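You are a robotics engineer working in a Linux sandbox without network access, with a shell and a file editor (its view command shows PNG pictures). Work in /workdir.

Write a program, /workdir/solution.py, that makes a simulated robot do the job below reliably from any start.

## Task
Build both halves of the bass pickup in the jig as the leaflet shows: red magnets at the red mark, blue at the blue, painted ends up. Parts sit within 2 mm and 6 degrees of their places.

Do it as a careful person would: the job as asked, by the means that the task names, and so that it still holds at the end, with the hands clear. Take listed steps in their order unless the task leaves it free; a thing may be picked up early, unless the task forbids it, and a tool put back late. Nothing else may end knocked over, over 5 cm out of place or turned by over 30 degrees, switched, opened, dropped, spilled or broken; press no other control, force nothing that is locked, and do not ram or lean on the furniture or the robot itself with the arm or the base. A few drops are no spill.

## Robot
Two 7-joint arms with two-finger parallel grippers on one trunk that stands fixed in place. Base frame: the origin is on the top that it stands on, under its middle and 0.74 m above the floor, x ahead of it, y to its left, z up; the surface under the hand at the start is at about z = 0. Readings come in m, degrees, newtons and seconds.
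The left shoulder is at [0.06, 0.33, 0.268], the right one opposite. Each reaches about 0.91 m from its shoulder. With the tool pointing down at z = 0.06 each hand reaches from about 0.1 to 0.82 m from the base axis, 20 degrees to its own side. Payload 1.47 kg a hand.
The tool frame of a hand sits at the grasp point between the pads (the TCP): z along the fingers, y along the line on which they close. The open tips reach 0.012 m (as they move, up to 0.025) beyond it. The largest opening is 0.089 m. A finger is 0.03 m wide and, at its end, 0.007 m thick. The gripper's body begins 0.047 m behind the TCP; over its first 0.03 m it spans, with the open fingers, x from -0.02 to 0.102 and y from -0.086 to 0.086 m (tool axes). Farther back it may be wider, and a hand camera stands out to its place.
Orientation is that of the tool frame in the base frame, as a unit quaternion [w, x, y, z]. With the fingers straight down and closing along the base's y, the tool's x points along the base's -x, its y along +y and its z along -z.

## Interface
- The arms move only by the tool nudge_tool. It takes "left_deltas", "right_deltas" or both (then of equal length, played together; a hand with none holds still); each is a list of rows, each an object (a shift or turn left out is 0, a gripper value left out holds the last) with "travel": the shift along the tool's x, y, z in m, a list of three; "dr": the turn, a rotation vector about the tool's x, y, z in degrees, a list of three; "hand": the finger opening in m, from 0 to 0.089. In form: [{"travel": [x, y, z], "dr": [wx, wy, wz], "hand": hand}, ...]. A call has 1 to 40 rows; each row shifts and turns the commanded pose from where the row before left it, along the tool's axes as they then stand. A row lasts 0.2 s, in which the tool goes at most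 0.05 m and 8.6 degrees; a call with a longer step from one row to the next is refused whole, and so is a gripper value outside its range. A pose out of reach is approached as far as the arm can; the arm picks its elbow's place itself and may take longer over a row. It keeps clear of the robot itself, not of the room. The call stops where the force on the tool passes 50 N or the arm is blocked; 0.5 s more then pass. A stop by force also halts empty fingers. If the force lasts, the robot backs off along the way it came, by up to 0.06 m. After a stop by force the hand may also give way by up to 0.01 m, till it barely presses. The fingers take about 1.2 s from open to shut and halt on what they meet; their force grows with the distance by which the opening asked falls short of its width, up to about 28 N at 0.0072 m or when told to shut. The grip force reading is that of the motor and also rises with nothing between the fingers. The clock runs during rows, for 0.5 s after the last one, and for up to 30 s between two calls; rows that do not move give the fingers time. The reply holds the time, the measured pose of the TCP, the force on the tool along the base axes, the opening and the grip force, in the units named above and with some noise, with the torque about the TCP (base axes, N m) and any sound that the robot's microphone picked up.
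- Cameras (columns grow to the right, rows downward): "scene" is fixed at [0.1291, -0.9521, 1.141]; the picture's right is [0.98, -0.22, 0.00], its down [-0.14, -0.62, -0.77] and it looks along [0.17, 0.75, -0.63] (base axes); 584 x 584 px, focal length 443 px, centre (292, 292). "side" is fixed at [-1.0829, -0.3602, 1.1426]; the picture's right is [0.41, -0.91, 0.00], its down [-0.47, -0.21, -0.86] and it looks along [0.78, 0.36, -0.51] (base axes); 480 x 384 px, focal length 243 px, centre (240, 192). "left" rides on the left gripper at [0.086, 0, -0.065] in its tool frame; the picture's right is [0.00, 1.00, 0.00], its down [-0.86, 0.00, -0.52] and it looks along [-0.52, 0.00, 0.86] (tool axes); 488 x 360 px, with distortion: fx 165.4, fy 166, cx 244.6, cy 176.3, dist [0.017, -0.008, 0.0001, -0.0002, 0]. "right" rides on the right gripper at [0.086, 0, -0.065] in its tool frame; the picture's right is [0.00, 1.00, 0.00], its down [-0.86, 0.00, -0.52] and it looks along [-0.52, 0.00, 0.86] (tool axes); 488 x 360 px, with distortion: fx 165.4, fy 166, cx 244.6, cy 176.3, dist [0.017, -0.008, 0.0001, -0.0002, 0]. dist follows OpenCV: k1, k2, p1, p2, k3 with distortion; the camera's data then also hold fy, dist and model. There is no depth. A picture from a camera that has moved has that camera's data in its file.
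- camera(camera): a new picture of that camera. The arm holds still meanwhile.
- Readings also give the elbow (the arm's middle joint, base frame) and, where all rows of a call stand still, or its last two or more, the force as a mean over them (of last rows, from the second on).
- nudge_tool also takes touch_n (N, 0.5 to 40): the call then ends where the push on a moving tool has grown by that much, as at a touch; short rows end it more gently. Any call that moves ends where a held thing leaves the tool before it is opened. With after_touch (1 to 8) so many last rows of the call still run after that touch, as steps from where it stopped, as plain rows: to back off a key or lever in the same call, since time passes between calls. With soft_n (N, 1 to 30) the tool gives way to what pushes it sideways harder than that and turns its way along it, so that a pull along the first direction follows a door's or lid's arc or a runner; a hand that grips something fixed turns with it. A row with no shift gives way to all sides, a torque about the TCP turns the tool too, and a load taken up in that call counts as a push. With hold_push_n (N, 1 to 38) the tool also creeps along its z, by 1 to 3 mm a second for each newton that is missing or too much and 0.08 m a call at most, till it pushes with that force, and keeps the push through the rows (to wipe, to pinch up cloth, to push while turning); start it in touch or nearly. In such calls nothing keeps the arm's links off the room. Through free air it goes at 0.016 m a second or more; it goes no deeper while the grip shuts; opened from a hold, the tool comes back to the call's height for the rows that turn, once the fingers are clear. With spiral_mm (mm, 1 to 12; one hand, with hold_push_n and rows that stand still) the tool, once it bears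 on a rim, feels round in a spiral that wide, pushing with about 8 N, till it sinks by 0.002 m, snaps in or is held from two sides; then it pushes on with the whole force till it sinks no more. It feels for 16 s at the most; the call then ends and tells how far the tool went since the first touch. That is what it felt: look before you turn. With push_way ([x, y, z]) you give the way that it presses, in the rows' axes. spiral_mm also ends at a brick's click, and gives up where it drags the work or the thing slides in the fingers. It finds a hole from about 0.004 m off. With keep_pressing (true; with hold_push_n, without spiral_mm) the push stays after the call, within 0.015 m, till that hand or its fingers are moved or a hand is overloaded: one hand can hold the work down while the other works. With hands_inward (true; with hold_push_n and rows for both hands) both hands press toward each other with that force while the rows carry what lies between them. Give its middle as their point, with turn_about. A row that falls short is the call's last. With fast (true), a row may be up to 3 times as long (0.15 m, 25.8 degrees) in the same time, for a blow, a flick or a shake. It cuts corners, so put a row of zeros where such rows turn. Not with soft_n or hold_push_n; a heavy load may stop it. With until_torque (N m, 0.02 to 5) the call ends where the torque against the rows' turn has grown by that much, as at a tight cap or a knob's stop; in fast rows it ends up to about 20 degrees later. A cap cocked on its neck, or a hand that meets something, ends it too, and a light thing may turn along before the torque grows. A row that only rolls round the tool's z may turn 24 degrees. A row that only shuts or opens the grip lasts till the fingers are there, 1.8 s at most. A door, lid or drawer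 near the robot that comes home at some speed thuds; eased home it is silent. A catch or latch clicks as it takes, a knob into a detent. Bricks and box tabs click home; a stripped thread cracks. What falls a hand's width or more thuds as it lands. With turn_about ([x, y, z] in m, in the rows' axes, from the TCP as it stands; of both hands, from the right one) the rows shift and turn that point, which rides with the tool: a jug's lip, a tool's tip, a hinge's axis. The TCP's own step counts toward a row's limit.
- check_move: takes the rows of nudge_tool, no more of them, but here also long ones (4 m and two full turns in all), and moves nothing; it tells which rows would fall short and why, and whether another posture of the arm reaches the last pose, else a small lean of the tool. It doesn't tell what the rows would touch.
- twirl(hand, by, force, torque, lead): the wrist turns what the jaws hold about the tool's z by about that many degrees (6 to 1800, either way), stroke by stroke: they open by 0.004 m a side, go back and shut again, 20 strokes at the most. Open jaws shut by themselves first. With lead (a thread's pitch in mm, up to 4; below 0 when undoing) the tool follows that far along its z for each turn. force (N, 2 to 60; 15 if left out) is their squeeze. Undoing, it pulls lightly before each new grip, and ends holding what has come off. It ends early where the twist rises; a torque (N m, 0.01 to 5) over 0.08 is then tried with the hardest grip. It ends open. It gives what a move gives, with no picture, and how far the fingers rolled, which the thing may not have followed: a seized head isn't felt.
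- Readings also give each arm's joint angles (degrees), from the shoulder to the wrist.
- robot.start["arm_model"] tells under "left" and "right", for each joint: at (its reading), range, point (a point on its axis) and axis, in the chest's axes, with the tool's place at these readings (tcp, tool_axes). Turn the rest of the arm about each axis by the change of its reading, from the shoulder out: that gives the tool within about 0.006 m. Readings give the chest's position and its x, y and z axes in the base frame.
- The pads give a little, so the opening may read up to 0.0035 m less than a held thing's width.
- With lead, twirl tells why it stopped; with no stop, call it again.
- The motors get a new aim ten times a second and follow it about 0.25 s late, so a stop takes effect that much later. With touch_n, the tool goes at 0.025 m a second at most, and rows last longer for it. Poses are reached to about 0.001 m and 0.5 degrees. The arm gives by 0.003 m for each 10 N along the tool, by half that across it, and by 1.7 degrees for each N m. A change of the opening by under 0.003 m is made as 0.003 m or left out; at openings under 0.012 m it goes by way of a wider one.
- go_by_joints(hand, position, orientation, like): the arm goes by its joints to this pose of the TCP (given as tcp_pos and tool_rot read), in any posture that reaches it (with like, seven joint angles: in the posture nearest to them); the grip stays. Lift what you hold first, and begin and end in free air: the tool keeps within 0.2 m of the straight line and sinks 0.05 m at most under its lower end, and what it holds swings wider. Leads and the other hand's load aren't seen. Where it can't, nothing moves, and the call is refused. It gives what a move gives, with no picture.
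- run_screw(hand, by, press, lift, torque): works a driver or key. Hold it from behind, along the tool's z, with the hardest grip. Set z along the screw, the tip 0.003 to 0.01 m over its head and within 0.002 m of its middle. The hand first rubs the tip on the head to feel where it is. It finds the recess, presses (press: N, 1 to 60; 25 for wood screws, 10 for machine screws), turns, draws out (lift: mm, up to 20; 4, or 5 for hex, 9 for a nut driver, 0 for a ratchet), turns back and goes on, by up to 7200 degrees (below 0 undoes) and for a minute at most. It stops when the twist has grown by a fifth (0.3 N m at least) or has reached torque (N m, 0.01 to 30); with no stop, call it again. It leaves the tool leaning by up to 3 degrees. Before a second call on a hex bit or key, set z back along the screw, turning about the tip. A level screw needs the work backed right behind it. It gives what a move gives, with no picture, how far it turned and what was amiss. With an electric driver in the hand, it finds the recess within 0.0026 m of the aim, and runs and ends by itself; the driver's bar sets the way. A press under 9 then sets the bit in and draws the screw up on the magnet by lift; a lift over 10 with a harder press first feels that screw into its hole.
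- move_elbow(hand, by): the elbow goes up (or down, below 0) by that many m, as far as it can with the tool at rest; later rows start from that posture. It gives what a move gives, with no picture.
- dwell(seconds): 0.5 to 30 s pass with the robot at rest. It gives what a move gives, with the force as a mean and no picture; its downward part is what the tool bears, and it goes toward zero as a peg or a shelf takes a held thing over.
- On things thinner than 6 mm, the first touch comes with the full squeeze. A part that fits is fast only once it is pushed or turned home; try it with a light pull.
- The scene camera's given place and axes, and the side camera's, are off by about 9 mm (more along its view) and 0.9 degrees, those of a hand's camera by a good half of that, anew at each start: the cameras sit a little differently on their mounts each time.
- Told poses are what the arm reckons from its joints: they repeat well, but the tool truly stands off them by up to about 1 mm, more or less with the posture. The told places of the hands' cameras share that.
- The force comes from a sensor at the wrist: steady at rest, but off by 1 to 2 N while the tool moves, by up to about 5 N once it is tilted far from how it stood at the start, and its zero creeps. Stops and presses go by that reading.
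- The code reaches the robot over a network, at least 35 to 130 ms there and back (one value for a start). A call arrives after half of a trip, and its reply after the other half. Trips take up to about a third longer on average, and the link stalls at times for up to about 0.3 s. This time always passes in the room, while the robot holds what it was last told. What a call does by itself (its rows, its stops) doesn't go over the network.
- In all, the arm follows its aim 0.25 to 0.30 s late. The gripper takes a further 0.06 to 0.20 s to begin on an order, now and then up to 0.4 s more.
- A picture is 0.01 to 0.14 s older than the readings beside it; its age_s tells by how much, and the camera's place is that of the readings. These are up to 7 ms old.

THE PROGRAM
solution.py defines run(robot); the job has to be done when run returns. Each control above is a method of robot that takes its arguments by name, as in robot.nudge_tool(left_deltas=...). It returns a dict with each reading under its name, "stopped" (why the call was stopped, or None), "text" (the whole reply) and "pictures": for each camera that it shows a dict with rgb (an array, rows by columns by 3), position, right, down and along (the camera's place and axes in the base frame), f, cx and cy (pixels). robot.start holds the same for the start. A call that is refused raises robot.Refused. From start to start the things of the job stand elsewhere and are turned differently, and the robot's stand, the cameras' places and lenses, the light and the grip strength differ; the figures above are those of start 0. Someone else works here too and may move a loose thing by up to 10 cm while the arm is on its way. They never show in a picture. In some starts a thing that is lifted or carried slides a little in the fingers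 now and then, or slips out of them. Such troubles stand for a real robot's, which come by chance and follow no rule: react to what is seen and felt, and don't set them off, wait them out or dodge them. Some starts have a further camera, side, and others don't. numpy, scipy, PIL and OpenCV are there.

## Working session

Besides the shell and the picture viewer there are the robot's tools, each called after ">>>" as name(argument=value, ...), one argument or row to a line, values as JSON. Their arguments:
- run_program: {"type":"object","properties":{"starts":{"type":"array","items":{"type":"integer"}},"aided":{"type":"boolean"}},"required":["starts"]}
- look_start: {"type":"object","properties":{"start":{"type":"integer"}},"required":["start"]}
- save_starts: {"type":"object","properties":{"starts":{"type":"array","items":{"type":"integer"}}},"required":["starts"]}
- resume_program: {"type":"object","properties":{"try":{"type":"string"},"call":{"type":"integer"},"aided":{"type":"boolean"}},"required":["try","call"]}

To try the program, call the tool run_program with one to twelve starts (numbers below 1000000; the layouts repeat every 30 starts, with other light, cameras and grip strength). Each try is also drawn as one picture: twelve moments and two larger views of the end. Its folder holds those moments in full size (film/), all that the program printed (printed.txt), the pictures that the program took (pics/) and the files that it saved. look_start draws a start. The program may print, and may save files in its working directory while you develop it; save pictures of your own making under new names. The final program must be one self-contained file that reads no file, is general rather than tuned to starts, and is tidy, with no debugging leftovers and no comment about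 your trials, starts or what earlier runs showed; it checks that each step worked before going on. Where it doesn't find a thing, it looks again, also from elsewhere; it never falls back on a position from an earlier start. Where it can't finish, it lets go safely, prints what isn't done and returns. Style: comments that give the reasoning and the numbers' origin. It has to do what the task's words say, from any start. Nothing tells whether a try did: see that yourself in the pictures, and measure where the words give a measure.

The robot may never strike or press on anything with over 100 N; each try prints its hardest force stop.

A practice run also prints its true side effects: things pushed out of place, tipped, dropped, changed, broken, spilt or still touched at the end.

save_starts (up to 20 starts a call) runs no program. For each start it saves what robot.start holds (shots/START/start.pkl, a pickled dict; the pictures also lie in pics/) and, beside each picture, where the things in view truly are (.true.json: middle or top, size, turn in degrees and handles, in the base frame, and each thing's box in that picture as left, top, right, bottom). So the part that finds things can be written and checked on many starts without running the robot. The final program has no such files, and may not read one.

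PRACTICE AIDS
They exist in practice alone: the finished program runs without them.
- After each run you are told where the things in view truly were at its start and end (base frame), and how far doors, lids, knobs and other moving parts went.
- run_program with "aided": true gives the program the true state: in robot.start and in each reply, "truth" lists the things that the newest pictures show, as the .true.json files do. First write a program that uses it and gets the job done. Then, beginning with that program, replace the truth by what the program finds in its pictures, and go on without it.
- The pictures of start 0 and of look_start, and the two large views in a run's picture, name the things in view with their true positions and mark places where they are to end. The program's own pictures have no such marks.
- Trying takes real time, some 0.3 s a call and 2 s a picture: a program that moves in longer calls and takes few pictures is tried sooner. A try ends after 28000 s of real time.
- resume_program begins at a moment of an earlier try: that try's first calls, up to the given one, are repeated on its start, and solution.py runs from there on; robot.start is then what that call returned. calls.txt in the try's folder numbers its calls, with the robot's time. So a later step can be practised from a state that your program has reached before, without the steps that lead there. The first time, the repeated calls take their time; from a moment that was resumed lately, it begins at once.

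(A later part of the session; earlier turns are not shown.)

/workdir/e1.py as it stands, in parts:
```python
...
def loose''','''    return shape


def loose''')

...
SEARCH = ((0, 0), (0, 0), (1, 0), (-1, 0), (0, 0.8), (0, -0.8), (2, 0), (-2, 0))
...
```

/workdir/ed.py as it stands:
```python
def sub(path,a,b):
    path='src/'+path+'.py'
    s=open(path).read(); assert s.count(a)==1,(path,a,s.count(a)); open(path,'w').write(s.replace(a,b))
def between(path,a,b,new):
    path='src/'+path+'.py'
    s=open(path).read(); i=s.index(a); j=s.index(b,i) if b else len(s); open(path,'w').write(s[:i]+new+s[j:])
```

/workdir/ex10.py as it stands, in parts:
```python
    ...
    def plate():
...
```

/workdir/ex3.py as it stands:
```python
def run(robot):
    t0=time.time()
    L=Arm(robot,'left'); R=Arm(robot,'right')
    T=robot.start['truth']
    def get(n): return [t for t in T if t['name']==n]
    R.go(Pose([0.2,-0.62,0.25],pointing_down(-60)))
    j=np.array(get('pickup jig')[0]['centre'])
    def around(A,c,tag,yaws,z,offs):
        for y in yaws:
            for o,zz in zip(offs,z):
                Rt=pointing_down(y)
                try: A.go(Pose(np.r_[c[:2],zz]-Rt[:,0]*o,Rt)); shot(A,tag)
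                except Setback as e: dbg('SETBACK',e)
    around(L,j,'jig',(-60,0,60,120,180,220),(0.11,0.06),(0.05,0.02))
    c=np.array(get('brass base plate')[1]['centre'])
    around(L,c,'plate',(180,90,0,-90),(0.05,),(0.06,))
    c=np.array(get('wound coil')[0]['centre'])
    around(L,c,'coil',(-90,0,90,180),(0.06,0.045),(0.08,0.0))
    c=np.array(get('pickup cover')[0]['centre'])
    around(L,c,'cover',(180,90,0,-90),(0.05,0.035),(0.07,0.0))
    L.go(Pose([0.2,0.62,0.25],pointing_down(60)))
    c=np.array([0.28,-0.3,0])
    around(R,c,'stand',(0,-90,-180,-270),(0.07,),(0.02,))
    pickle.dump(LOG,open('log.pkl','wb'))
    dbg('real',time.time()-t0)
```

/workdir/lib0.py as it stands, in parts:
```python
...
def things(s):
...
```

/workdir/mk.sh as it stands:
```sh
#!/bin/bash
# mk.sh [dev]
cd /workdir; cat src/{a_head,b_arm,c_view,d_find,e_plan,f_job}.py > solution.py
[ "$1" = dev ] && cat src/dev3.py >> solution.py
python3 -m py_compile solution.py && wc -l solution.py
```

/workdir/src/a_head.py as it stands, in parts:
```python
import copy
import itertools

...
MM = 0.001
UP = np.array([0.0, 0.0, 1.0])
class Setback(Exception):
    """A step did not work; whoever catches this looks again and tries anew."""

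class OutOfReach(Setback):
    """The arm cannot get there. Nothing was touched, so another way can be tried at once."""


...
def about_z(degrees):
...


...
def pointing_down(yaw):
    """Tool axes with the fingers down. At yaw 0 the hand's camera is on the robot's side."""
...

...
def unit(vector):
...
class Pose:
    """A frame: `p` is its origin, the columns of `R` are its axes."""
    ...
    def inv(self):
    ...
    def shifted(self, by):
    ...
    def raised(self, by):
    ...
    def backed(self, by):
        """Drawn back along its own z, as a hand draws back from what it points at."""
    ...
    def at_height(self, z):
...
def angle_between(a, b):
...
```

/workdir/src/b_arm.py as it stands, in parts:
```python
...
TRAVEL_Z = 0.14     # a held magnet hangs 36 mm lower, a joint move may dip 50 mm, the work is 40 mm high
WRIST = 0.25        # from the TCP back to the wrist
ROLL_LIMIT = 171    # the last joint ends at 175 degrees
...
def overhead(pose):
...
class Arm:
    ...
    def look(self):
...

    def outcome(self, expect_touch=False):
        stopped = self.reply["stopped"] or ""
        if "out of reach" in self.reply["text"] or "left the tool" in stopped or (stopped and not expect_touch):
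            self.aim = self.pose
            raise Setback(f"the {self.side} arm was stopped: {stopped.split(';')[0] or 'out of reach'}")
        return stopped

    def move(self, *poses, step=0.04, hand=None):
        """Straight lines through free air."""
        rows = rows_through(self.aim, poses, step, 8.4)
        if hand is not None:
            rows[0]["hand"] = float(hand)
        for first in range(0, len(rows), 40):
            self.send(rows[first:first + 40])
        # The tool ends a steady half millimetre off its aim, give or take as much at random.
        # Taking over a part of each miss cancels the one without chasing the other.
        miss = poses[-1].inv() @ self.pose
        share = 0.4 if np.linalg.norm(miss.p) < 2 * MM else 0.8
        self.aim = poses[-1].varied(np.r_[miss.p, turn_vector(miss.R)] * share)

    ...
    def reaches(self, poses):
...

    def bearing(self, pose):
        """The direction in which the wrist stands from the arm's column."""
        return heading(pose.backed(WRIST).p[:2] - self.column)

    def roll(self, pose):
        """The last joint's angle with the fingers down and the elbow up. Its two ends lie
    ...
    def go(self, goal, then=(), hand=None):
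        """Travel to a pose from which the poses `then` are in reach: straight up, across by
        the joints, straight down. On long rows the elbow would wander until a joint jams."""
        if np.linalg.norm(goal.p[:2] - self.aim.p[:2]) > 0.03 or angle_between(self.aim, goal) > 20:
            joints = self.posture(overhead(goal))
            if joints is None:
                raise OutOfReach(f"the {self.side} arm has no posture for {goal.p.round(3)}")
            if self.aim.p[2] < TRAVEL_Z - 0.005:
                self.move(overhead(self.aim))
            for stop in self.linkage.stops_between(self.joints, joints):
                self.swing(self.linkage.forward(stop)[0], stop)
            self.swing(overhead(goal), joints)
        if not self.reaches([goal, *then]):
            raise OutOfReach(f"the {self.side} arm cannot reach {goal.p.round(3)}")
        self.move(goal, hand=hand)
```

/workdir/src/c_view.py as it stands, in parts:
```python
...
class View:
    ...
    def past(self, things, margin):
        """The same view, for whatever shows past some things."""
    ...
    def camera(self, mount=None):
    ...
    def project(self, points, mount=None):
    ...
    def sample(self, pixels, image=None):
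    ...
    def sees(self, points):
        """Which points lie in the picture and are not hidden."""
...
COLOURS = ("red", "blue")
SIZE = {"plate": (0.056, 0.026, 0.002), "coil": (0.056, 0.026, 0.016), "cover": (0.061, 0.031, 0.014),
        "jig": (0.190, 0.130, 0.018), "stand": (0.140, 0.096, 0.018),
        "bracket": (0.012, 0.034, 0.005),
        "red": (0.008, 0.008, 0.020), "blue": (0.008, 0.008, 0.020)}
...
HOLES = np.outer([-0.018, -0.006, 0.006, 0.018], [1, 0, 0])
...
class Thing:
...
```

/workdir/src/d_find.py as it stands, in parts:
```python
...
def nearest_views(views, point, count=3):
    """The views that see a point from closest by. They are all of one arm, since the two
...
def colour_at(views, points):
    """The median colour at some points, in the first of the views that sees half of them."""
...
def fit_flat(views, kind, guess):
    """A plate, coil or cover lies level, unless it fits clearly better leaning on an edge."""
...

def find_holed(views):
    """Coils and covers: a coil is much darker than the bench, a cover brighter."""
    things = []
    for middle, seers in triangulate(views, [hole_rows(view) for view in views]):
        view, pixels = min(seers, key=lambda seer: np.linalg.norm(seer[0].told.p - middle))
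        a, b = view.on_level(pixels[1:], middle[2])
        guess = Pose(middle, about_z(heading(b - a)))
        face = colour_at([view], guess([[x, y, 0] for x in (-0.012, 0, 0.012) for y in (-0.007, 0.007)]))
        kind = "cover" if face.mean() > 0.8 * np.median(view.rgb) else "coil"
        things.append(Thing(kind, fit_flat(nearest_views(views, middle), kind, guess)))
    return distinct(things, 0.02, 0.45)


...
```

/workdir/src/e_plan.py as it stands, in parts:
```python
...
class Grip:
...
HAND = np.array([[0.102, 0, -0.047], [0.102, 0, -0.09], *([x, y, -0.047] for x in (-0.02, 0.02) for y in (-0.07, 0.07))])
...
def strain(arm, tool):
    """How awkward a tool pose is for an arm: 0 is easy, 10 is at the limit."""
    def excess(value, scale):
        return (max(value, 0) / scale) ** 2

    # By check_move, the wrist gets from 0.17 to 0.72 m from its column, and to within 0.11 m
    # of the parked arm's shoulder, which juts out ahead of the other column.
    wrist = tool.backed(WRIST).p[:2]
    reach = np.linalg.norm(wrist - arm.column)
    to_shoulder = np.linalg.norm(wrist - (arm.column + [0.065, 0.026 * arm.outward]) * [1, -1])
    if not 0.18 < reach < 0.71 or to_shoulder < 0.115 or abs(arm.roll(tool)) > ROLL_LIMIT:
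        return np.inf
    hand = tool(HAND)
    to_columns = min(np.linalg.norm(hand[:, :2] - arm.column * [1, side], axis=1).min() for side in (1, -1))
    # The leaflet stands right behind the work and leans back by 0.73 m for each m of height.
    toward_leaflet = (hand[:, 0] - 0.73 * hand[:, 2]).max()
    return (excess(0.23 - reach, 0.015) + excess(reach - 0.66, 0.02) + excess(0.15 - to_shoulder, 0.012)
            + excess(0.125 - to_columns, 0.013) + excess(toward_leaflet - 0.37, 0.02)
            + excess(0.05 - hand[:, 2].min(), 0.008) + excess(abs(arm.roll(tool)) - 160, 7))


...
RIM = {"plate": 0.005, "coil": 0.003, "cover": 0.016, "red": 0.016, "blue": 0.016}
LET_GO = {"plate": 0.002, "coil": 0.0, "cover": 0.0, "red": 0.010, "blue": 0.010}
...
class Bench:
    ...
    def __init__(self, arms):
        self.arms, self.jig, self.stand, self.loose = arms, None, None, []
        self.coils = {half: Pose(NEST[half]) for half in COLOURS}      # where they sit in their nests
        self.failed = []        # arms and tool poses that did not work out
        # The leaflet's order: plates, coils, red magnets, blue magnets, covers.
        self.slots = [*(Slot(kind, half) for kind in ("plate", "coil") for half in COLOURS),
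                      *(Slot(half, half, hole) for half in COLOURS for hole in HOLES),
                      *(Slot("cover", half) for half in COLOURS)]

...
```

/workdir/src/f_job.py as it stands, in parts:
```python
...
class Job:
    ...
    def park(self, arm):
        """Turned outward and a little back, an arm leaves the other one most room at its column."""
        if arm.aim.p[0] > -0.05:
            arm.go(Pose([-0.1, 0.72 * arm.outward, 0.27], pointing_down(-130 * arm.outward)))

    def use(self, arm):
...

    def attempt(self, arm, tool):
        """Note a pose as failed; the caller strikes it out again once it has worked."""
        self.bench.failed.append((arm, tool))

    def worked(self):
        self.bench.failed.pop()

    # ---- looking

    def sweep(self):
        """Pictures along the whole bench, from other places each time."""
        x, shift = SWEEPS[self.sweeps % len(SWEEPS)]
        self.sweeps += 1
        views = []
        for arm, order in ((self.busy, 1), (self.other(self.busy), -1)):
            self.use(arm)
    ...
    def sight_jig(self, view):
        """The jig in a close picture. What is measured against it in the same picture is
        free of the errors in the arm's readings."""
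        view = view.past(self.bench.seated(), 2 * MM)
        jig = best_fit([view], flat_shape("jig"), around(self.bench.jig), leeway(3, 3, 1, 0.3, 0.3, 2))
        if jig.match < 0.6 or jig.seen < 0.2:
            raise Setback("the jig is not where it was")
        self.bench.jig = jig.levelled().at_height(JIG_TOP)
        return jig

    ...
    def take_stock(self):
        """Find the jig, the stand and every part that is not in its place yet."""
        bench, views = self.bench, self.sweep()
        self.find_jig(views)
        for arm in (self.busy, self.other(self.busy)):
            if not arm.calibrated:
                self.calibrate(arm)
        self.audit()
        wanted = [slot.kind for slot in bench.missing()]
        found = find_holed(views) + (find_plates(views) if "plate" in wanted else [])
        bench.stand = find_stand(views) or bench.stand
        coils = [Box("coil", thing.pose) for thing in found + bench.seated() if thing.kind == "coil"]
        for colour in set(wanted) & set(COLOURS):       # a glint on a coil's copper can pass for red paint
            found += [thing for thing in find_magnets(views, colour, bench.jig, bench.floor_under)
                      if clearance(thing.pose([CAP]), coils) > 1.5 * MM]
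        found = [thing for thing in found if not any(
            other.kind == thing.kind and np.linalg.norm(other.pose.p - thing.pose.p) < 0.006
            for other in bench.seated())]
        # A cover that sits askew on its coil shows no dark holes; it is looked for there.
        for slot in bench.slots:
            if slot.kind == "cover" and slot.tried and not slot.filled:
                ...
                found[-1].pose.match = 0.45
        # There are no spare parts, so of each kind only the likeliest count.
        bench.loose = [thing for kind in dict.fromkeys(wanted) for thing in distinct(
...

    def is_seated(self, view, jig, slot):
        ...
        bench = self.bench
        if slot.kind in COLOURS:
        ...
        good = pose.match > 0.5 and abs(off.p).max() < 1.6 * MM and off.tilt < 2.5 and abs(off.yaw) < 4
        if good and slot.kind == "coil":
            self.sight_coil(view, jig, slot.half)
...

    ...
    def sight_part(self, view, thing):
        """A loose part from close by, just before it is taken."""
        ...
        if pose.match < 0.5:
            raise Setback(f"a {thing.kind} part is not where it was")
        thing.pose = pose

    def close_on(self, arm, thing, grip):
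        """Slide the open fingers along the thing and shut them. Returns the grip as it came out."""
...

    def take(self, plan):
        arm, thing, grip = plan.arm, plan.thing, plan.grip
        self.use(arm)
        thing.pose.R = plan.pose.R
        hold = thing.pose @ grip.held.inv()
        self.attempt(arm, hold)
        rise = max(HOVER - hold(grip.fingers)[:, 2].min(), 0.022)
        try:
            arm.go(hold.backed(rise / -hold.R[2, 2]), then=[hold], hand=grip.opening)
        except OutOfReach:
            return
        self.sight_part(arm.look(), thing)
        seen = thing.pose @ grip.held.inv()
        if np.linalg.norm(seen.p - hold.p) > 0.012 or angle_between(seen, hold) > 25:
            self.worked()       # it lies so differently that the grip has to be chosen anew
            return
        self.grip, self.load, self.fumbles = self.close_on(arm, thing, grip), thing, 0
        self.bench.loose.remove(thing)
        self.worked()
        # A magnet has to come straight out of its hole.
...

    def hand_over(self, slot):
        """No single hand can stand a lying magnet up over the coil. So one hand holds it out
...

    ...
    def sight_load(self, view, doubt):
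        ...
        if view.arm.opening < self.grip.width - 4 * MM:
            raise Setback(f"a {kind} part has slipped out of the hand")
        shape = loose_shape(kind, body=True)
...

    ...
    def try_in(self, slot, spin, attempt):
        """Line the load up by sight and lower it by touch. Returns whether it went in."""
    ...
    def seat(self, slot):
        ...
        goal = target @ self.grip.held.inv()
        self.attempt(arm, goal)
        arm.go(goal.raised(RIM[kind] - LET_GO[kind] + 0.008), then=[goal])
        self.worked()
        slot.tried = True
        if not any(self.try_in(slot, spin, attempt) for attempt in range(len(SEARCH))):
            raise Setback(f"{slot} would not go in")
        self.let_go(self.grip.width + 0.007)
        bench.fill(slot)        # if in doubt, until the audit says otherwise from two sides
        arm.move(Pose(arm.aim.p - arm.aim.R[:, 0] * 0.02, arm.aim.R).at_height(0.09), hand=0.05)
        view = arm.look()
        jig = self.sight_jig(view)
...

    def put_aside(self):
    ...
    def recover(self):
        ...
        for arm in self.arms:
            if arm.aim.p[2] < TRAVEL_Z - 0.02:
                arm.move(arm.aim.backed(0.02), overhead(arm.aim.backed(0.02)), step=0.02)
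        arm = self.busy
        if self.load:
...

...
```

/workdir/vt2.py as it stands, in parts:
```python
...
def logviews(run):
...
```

```bash
cd /workdir; python3 - <<'E'
from ed import *
sub('a_head','import copy\n','import contextlib\nimport copy\n')
sub('a_head','''class OutOfReach(Setback):''','''class Slip(Setback):
    """A part has left the hand."""


class OutOfReach(Setback):''')
between('b_arm','    def outcome(','    def move(','''    def outcome(self, expect_touch=False):
        stopped = self.reply["stopped"] or ""
        if "left the tool" in stopped:
            trouble = Slip(f"a part has slipped out of the {self.side} hand")
        elif stopped and not expect_touch:
            trouble = Setback(f"the {self.side} arm was {stopped.split(';')[0]}")
        elif "out of reach" in self.reply["text"]:
            trouble = OutOfReach(f"the {self.side} arm fell short")
        else:
            return stopped
        self.aim = self.pose
        raise trouble

''')
sub('b_arm','''    def bearing(self''','''    def first_in_reach(self, poses):
        return next((pose for pose in poses[:-1] if self.reaches([pose])), poses[-1])

    def rise(self):
        """Up to travelling height; slanting toward the bench's middle if a shoulder is in the way."""
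        if self.aim.p[2] < TRAVEL_Z - 0.005:
            inward = unit([0.35, 0, 0] - self.aim.at_height(0).p)
            self.move(self.first_in_reach([overhead(self.aim).shifted(inward * by) for by in (0, 0.03, 0.06)]))

    def bearing(self''')
sub('b_arm','''            if self.aim.p[2] < TRAVEL_Z - 0.005:
                self.move(overhead(self.aim))
''','''            self.rise()
''')
between('e_plan','    # By check_move, the wrist','    # The leaflet stands right','''    # By check_move, the wrist gets from 0.17 to 0.72 m from its own column and to within 0.13 m
    # of the other one; the hand's corners get to within 0.09 m of either.
    reach, to_other = (np.linalg.norm(tool.backed(WRIST).p[:2] - arm.column * [1, side]) for side in (1, -1))
    hand = tool(HAND)
    to_columns = min(np.linalg.norm(hand[:, :2] - arm.column * [1, side], axis=1).min() for side in (1, -1))
    if not 0.18 < reach < 0.71 or to_other < 0.14 or to_columns < 0.09 or abs(arm.roll(tool)) > ROLL_LIMIT:
        return np.inf
''')
sub('e_plan','excess(0.15 - to_shoulder, 0.012)','excess(0.18 - to_other, 0.013)')
sub('e_plan','excess(0.125 - to_columns, 0.013)','excess(0.125 - to_columns, 0.012)')
sub('e_plan','''        self.failed = []        # arms and tool poses that did not work out
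''','''        self.failed = []        # arms and tool poses that did not work out
        self.ghosts = []        # where a close look did not find what a survey had
''')
sub('f_job','''"""Turned outward and a little back,''','''"""Turned outward and back,''')
sub('f_job','''        if arm.aim.p[0] > -0.05:
            arm.go(Pose([-0.1, 0.72 * arm.outward, 0.27], pointing_down(-130 * arm.outward)))
''','''        if arm.aim.p[0] > -0.2:
            arm.go(Pose([-0.27, 0.7 * arm.outward, 0.3], pointing_down(-110 * arm.outward)))
''')
between('f_job','    def attempt(','    # ---- looking','''    @contextlib.contextmanager
    def trying(self, arm, tool):
        """If the work at a tool pose fails, another one is preferred next time. Slips come by chance."""
        try:
            yield
        except Setback as setback:
            if not isinstance(setback, Slip):
                self.bench.failed.append((arm, tool))
            raise

''')
sub('f_job','jig.seen < 0.2','jig.seen < 0.12')
sub('f_job','''        # There are no spare parts''','''        for thing in found:
            thing.pose.match -= 0.35 * sum(np.linalg.norm(thing.pose.p - ghost) < 0.008 for ghost in bench.ghosts)
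        # There are no spare parts''')
sub('f_job','''            raise Setback(f"a {thing.kind} part is not where it was")''','''            self.bench.ghosts.append(thing.pose.p)
            raise Setback(f"a {thing.kind} part is not where it was")''')
between('f_job','    def take(self, plan):','    def hand_over(','''    def take(self, plan):
        """Pick a thing up, unless it turns out to need another plan."""
        arm, thing, grip = plan.arm, plan.thing, plan.grip
        self.use(arm)
        thing.pose.R = plan.pose.R
        hold = thing.pose @ grip.held.inv()
        height = max(HOVER - hold(grip.fingers)[:, 2].min(), 0.022)
        with contextlib.suppress(OutOfReach), self.trying(arm, hold):
            arm.go(hold.backed(height / -hold.R[2, 2]), then=[hold], hand=grip.opening)
            self.sight_part(arm.look(), thing)
            seen = thing.pose @ grip.held.inv()
            if np.linalg.norm(seen.p - hold.p) < 0.012 and angle_between(seen, hold) < 25:
                self.grip, self.load = self.close_on(arm, thing, grip), thing
        if self.load:
            self.fumbles = 0
            self.bench.loose.remove(thing)
            arm.move(arm.aim.raised(0.02), step=0.01)       # a magnet has to come straight out of its hole

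''')
sub('f_job','''raise Setback(f"a {kind} part has slipped out of the hand")''','''raise Slip(f"a {kind} part has slipped out of the hand")''')
sub('f_job','''        self.attempt(arm, goal)
        arm.go(goal.raised(RIM[kind] - LET_GO[kind] + 0.008), then=[goal])
        self.worked()
        slot.tried = True
        if not any(self.try_in(slot, spin, attempt) for attempt in range(len(SEARCH))):
            raise Setback(f"{slot} would not go in")
''','''        with self.trying(arm, goal):
            arm.go(goal.raised(RIM[kind] - LET_GO[kind] + 0.008), then=[goal])
            slot.tried = True
            if not any(self.try_in(slot, spin, attempt) for attempt in range(len(SEARCH))):
                self.put_aside()        # it may sit askew in the fingers, so it is taken anew
                raise Setback(f"{slot} would not go in")
''')
sub('f_job','''        arm.move(Pose(arm.aim.p - arm.aim.R[:, 0] * 0.02, arm.aim.R).at_height(0.09), hand=0.05)
''','''        backs = [arm.aim.shifted(-arm.aim.R[:, 0] * by).at_height(0.09) for by in (0.02, 0)]
        arm.move(arm.first_in_reach(backs), hand=0.05)
''')
sub('f_job','''        self.attempt(arm, goal)
        arm.go(goal.raised(0.025), then=[goal])
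        self.worked()
        self.sight_jig(arm.look().past([Thing(thing.kind, arm.pose @ self.grip.held)], 2 * MM))
''','''        with self.trying(arm, goal):
            arm.go(goal.raised(0.025), then=[goal])
            self.sight_jig(arm.look().past([Thing(thing.kind, arm.pose @ self.grip.held)], 2 * MM))
''')
sub('f_job','''            if arm.aim.p[2] < TRAVEL_Z - 0.02:
                arm.move(arm.aim.backed(0.02), overhead(arm.aim.backed(0.02)), step=0.02)
''','''            arm.rise()
''')
sub('f_job','''        if good and slot.kind == "coil":''','''        # An empty nest has much the same outline as a plate.
        good = good and (slot.kind in COLOURS or kind_by_colour(view, want) == slot.kind)
        if good and slot.kind == "coil":''')
sub('d_find','''def find_holed(views):
    """Coils and covers: a coil is much darker than the bench, a cover brighter."""
''','''def kind_by_colour(view, pose):
    """What a face is made of. Brass has under half as much blue as green, though a highlight
    whitens much of it; a coil is much darker than the bench, a cover brighter."""
    points = pose([[x, y, 0] for x in np.linspace(-0.024, 0.024, 9) for y in (-0.008, 0.008)])
    r, g, b = view.sample(view.project(points)).T
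    if np.mean((b < 0.5 * g) & (g > 0.6 * r) & view.sees(points)) > 0.3:
        return "plate"
    return "cover" if colour_at([view], points).mean() > 0.8 * np.median(view.rgb) else "coil"


def find_holed(views):
    """Coils and covers."""
''')
sub('d_find','''        face = colour_at([view], guess([[x, y, 0] for x in (-0.012, 0, 0.012) for y in (-0.007, 0.007)]))
        kind = "cover" if face.mean() > 0.8 * np.median(view.rgb) else "coil"
        things.append(Thing(kind, fit_flat(nearest_views(views, middle), kind, guess)))
''','''        kind = kind_by_colour(view, guess)
        if kind != "plate":
            things.append(Thing(kind, fit_flat(nearest_views(views, middle), kind, guess)))
''')
E
./mk.sh dev; cat > t13.py <<'E'
from vt2 import *
import glob,collections
C=collections.Counter()
for run in sorted(glob.glob('runs/0[12]*/log.pkl')):
  try: V=logviews(run[5:-8])
  except Exception: continue
  for v in V:
    if v.tag in('seat','audit','sweep','take') and v.truth:
        for t in v.truth:
            for k,n in (('plate','brass'),('coil','wound'),('cover','pickup cover')):
                if n in t['name'] and t['tilt']%180<10:
                    P=Pose(np.add(t['centre'],UP*SIZE[k][2]/2),about_z(t['yaw']))
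                    if any(o is not t and 0<o['centre'][2]-t['centre'][2]<.02 and np.hypot(*np.subtract(o['centre'],t['centre'])[:2])<.01 and 'pole' not in o['name'] for o in v.truth): continue
                    d=v.camera().p-P.p
                    if v.sees(P(HOLES)).all() and np.hypot(*d[:2])<d[2]*(1.1 if v.tag!='sweep' else .8):
                        r=kind_by_colour(v,P); C[v.tag,k,r]+=1
                        if r!=k and v.tag in('seat','audit') and C[v.tag,k,r]<5: print(run[5:-8],v.i,v.tag,k,r,colour_at([v],P([[x,.008,0] for x in(-.02,0,.02)])),np.median(v.rgb))
print(sorted(C.items()))
E
python3 t13.py
```

```text
1725 solution.py
016_start21 24 seat plate coil [37.451 32.798 22.362] 116.0
027_start46 80 seat plate cover [254.958 254.36  197.347] 121.0
[(('audit', 'coil', 'coil'), 102), (('audit', 'cover', 'cover'), 45), (('audit', 'plate', 'plate'), 16), (('seat', 'coil', 'coil'), 167), (('seat', 'cover', 'cover'), 20), (('seat', 'plate', 'coil'), 1), (('seat', 'plate', 'cover'), 1), (('seat', 'plate', 'plate'), 53), (('sweep', 'coil', 'coil'), 301), (('sweep', 'coil', 'cover'), 1), (('sweep', 'cover', 'cover'), 314), (('sweep', 'plate', 'cover'), 6), (('sweep', 'plate', 'plate'), 166), (('take', 'coil', 'coil'), 127), (('take', 'cover', 'cover'), 52), (('take', 'plate', 'plate'), 90)]
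```

```bash
cd /workdir && wc -l src/*.py && time python3 t5.py 0 2 5 9 16 17 20 23 2>&1 | tail -40
```

```text
  112 src/a_head.py
  222 src/b_arm.py
  278 src/c_view.py
  320 src/d_find.py
   14 src/dev.py
   48 src/dev2.py
   82 src/dev3.py
  273 src/e_plan.py
  438 src/f_job.py
 1787 total
0 L1 L0 L1 L0 R14(6) R16(8) -- -- R0 R4 -- -- L4 L3 leaf 74 t 3.3
2 L1 L0 L1 L1 R5(3) R4(3) R4(3) R5(3) R1 R1 R2 R2 L3 R3 leaf 51 t 11.4
5 L0 L2 L0 L2 R1 R1 R7(3) R9(6) R4(3) R4(3) R10(6) R17(6) R2 L4 leaf 1000 t 9.6
9 L0 L1 L0 L1 -- -- -- -- R2 -- -- -- R2 L5 leaf 61 t 1.5
     XX [ 0.27  -0.275  0.02 ] False to stand -38 stand [ 0.26  -0.25   0.018] to jig 190 others 62
16 R2 R!8(4) R4(3) R1 L!10(7) L1 L0 L0 L!2(1) L~1 XX L0 L0 L7(6) L!3(0) L~1 L2 L2 leaf 62 t 10.6
17 L0 R1 R0 R0 R0 R0 L1 L8(6) L9(3) L10(3) L17(3) R!2(0) R~1 R1 R2 leaf 54 t 8.7
20 L1 L1 L0 L2 R1 R4(3) R4(3) R!0(0) R~1 R1 R2 R4(3) R9(3) R2 L3 leaf 50 t 7.8
23 L0 L0 L0 L1 R1 R4(3) R4(3) -- R3 R!0(0) R~1 -- -- R1 L2 leaf 56 t 3.8
real	0m57.263s
user	0m56.496s
sys	0m0.097s
```

```bash
cd /workdir && cat src/a_head.py src/b_arm.py
```

```text
import contextlib
import copy
import itertools

import cv2
import numpy as np
from scipy import ndimage
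from scipy.optimize import least_squares
from scipy.spatial.transform import Rotation

MM = 0.001
UP = np.array([0.0, 0.0, 1.0])


class Setback(Exception):
    """A step did not work; whoever catches this looks again and tries anew."""


class Slip(Setback):
    """A part has left the hand."""


class OutOfReach(Setback):
    """The arm cannot get there. Nothing was touched, so another way can be tried at once."""


# --------------------------------------------------------------------------- geometry

def turn(vector):
    """Rotation matrix of a rotation vector (radians)."""
    return cv2.Rodrigues(np.asarray(vector, float))[0]


def turn_vector(matrix):
    return Rotation.from_matrix(matrix).as_rotvec()


def about_z(degrees):
    return turn([0, 0, np.radians(degrees)])


def about_y(degrees):
    return turn([0, np.radians(degrees), 0])


def pointing_down(yaw):
    """Tool axes with the fingers down. At yaw 0 the hand's camera is on the robot's side."""
    return about_z(yaw) @ np.diag([-1.0, 1.0, -1.0])


def heading(vector):
    return np.degrees(np.arctan2(vector[1], vector[0]))


def wrap(degrees, period=360):
    return (degrees + period / 2) % period - period / 2


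def unit(vector):
    return np.asarray(vector, float) / max(np.linalg.norm(vector), 1e-12)


class Pose:
    """A frame: `p` is its origin, the columns of `R` are its axes."""

    def __init__(self, p, R=np.eye(3)):
        self.p, self.R = np.array(p, float), np.array(R, float)

    def __call__(self, points):
        return np.asarray(points) @ self.R.T + self.p

    def __matmul__(self, other):
        return Pose(self(other.p), self.R @ other.R)

    def inv(self):
        return Pose(-self.R.T @ self.p, self.R.T)

    def shifted(self, by):
        return Pose(self.p + by, self.R)

    def raised(self, by):
        return self.shifted(UP * by)

    def backed(self, by):
        """Drawn back along its own z, as a hand draws back from what it points at."""
        return self.shifted(-self.R[:, 2] * by)

    def spun(self, degrees):
        return Pose(self.p, self.R @ about_z(degrees))

    def levelled(self):
        return Pose(self.p, about_z(self.yaw))

    def at_height(self, z):
        return self.raised(z - self.p[2])

    def varied(self, change):
        """Shifted by change[:3] and turned by change[3:], along and about its own axes."""
        return self @ Pose(change[:3], turn(change[3:]))

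    @property
    def yaw(self):
        return heading(self.R[:, 0])

    @property
    def tilt(self):
        return np.degrees(np.arccos(np.clip(abs(self.R[2, 2]), 0, 1)))



def angle_between(a, b):
    return np.degrees(np.linalg.norm(turn_vector(a.R.T @ b.R)))

# --------------------------------------------------------------------------- the arms

OPEN = 0.089
TRAVEL_Z = 0.14     # a held magnet hangs 36 mm lower, a joint move may dip 50 mm, the work is 40 mm high
WRIST = 0.25        # from the TCP back to the wrist
ROLL_LIMIT = 171    # the last joint ends at 175 degrees


def tip_reach(opening):
    """How far the finger tips stand beyond the TCP. The fingers swing on 55 mm links, which
    stand straight at an opening of 17 mm: 12 mm when wide open, 25 mm at the most."""
    return 0.0253 - 0.055 + np.sqrt(0.055 ** 2 - ((opening - 0.017) / 2) ** 2)


def overhead(pose):
    return pose.at_height(max(pose.p[2], TRAVEL_Z))


class Linkage:
    """Kinematics from the robot's own arm model; used to choose postures."""

    def __init__(self, model, chest):
        self.at, self.limits = np.array(model["at"]), np.array(model["range"])
        self.points = chest(model["point"])
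        self.axes = np.array([unit(a) for a in model["axis"]]) @ chest.R.T
        self.tool = chest @ Pose(model["tcp"], np.transpose(model["tool_axes"]))

    def forward(self, joints):
        """The tool's pose and the Jacobian."""
        link, points, axes = Pose([0, 0, 0]), [], []
        for point, axis, angle in zip(self.points, self.axes, np.radians(joints - self.at)):
            points.append(link(point))
            axes.append(link.R @ axis)
            R = turn(axis * angle)
            link = link @ Pose(point - R @ point, R)
        tool, axes = link @ self.tool, np.array(axes)
        return tool, np.vstack([np.cross(axes, tool.p - points).T, axes.T])

    def solve(self, pose, joints):
        """Joint angles near `joints` that reach a pose, or None. The third joint, which
        would swing the elbow aside, stays as it is."""
        weight = np.array([1, 1, 1, 0.2, 0.2, 0.2])     # a radian counts as the hand's length
        for _ in range(30):
            tool, jacobian = self.forward(joints)
            error = np.r_[pose.p - tool.p, turn_vector(pose.R @ tool.R.T)] * weight
            if np.linalg.norm(error) < 0.5 * MM:
                return wrap(joints - self.limits.mean(1)) + self.limits.mean(1)
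            jacobian = jacobian * weight[:, None] * (np.arange(7) != 2)
            step = np.degrees(jacobian.T @ np.linalg.solve(jacobian @ jacobian.T + 1e-5 * np.eye(6), error))
            joints = joints + step * min(1, 25 / abs(step).max())
        return None

    def stops_between(self, start, goal):
        """Turning each joint evenly swings the hand on an arc. Where that would dip or
        bulge toward the leaflet by over 2 cm, these postures on the way straighten it."""
        halfway = (start + goal) / 2
        a, b, middle = (self.forward(joints)[0] for joints in (start, goal, halfway))
        x, z = min(middle.p[0], max(a.p[0], b.p[0], 0.33)), max(middle.p[2], min(a.p[2], b.p[2]))
        better = Pose([x, middle.p[1], z], middle.R)
        stop = self.solve(better, halfway) if np.linalg.norm(better.p - middle.p) > 0.02 else None
        if stop is None:
            return []
        stop[6] = halfway[6]
        return [*self.stops_between(start, stop), stop, *self.stops_between(stop, goal)]


def rows_through(start, poses, step, degrees):
    """Rows for nudge_tool that lead through the poses, none longer than step and degrees.
    The robot plays rows to 0.1 mm only, so each row makes up for the rounding of the last."""
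    rows, before, reached = [], np.zeros(3), start
    for pose in poses:
        shift, spin = pose.p - start.p, turn_vector(start.R.T @ pose.R)
        if np.linalg.norm(before) > MM and unit(shift) @ unit(before) < 0.5:
            rows.append({})     # the arm lags by a row and would cut the corner
        count = int(np.ceil(max(np.linalg.norm(shift) / step,
                                np.degrees(np.linalg.norm(spin)) / degrees, 1e-9)))
        for t in np.arange(1, count + 1) / count:
            gap = reached.inv() @ Pose(start.p + shift * t, start.R @ turn(spin * t))
            travel, dr = gap.p.round(4), np.degrees(turn_vector(gap.R)).round(1)
            rows.append({"travel": travel.tolist(), "dr": dr.tolist()})
            reached = reached.varied(np.r_[travel, np.radians(dr)])
        start, before = pose, shift
    return rows


class Arm:
    def __init__(self, robot, side):
        start = robot.start
        self.robot, self.side = robot, side
        chest = Pose(start["chest position"], np.transpose(start["chest axes"]))
        self.linkage = Linkage(start["arm_model"][side], chest)
        self.column = self.linkage.points[0, :2]
        self.outward = np.sign(self.column[1])
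        self.read(start)
        self.aim = self.pose        # rows count from the commanded pose, not the measured one
        self.eye = self.pose.inv()(start["pictures"][side]["position"])
        self.mount = np.zeros(6)    # how the camera sits off its told place, in its own axes
        self.calibrated = False

    def read(self, reply):
        def get(name):
            return np.array(reply[f"{self.side}_{name}"], float)
        self.pose = Pose(get("tcp_pos"), Rotation.from_quat(np.roll(get("tool_rot"), -1)).as_matrix())
        self.force, self.joints = get("contact_force"), get("joint angles")
        self.opening, self.reply = float(get("gripper_width")), reply

    def look(self):
        return View(self.robot.camera(camera=self.side)["pictures"][self.side], self)

    def send(self, rows, **options):
        """Play some rows. Returns why they were stopped early, if they were."""
        self.read(self.robot.nudge_tool(**{f"{self.side}_deltas": rows}, **options))
        return self.outcome(expect_touch=bool(options))

    def outcome(self, expect_touch=False):
        stopped = self.reply["stopped"] or ""
        if "left the tool" in stopped:
            trouble = Slip(f"a part has slipped out of the {self.side} hand")
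        elif stopped and not expect_touch:
            trouble = Setback(f"the {self.side} arm was {stopped.split(';')[0]}")
        elif "out of reach" in self.reply["text"]:
            trouble = OutOfReach(f"the {self.side} arm fell short")
        else:
            return stopped
        self.aim = self.pose
        raise trouble

    def move(self, *poses, step=0.04, hand=None):
        """Straight lines through free air."""
        rows = rows_through(self.aim, poses, step, 8.4)
        if hand is not None:
            rows[0]["hand"] = float(hand)
        for first in range(0, len(rows), 40):
            self.send(rows[first:first + 40])
        # The tool ends a steady half millimetre off its aim, give or take as much at random.
        # Taking over a part of each miss cancels the one without chasing the other.
        miss = poses[-1].inv() @ self.pose
        share = 0.4 if np.linalg.norm(miss.p) < 2 * MM else 0.8
        self.aim = poses[-1].varied(np.r_[miss.p, turn_vector(miss.R)] * share)

    def settle(self, goal):
        """Come down onto a pose, and again from a little higher if that left the tool beside it."""
        self.move(goal, step=4 * MM)
        for _ in range(3):
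            if np.linalg.norm((self.pose.p - goal.p)[:2]) > 0.35 * MM:
                self.move(goal.raised(2 * MM), goal)

    def feel(self, pose, newtons, step=2 * MM, slow=1.0):
        """Go straight toward a pose until something pushes back. A stop acts a row late, so
        the last stretch (`slow`), where a touch is due, goes in short steps."""
        start = self.aim
        way = unit(pose.p - start.p)
        near = pose.shifted(-way * slow) if np.linalg.norm(pose.p - start.p) > slow else start
        rows = rows_through(start, [near], 5 * MM, 4) if near is not start else []
        rows += rows_through(near, [pose], step, 4)
        touched = any(self.send(rows[first:first + 40], touch_n=newtons) for first in range(0, len(rows), 40))
        # After a touch the commanded pose stays on the line, as far along as the tool got.
        self.aim = Pose(start.p + way * ((self.pose.p - start.p) @ way), pose.R) if touched else pose
        return touched

    def grip(self, opening):
        self.send([{"hand": float(opening)}])

    def reaches(self, poses):
        rows = rows_through(self.aim, poses, 0.3, 60)
        return "every row is in reach" in self.robot.check_move(**{f"{self.side}_deltas": rows})["text"]

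    def first_in_reach(self, poses):
        return next((pose for pose in poses[:-1] if self.reaches([pose])), poses[-1])

    def rise(self):
        """Up to travelling height; slanting toward the bench's middle if a shoulder is in the way."""
        if self.aim.p[2] < TRAVEL_Z - 0.005:
            inward = unit([0.35, 0, 0] - self.aim.at_height(0).p)
            self.move(self.first_in_reach([overhead(self.aim).shifted(inward * by) for by in (0, 0.03, 0.06)]))

    def bearing(self, pose):
        """The direction in which the wrist stands from the arm's column."""
        return heading(pose.backed(WRIST).p[:2] - self.column)

    def roll(self, pose):
        """The last joint's angle with the fingers down and the elbow up. Its two ends lie
        where the camera faces the column."""
        return wrap(heading(pose.R[:, 1]) + 90 - self.bearing(pose))

    def posture(self, pose):
        """The joint angles at a pose with the elbow straight up, or None if the wrist would
        be near the end of its roll, or so nearly straight that it flips over."""
        # The left arm's first and last joint count the other way round.
        guess = np.array([-self.outward * self.bearing(pose), 0, 0, 130, 0, 50, self.outward * self.roll(pose)])
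        joints = self.linkage.solve(pose, guess)
        return None if joints is None or abs(joints[6]) > ROLL_LIMIT or joints[5] < 10 else joints

    def can_descend_to(self, pose):
        low, high = self.posture(pose), self.posture(overhead(pose))
        return low is not None and high is not None and abs(low[6] - high[6]) < 90

    def swing(self, pose, joints):
        orientation = np.roll(Rotation.from_matrix(pose.R).as_quat(), 1)
        try:
            self.read(self.robot.go_by_joints(hand=self.side, position=pose.p.tolist(),
                                              orientation=orientation.tolist(), like=joints.tolist()))
        except self.robot.Refused:
            raise OutOfReach(f"the {self.side} arm finds no way to {pose.p.round(3)}") from None
        self.outcome()
        self.aim = pose

    def go(self, goal, then=(), hand=None):
        """Travel to a pose from which the poses `then` are in reach: straight up, across by
        the joints, straight down. On long rows the elbow would wander until a joint jams."""
        if np.linalg.norm(goal.p[:2] - self.aim.p[:2]) > 0.03 or angle_between(self.aim, goal) > 20:
            joints = self.posture(overhead(goal))
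            if joints is None:
                raise OutOfReach(f"the {self.side} arm has no posture for {goal.p.round(3)}")
            self.rise()
            for stop in self.linkage.stops_between(self.joints, joints):
                self.swing(self.linkage.forward(stop)[0], stop)
            self.swing(overhead(goal), joints)
        if not self.reaches([goal, *then]):
            raise OutOfReach(f"the {self.side} arm cannot reach {goal.p.round(3)}")
        self.move(goal, hand=hand)
```

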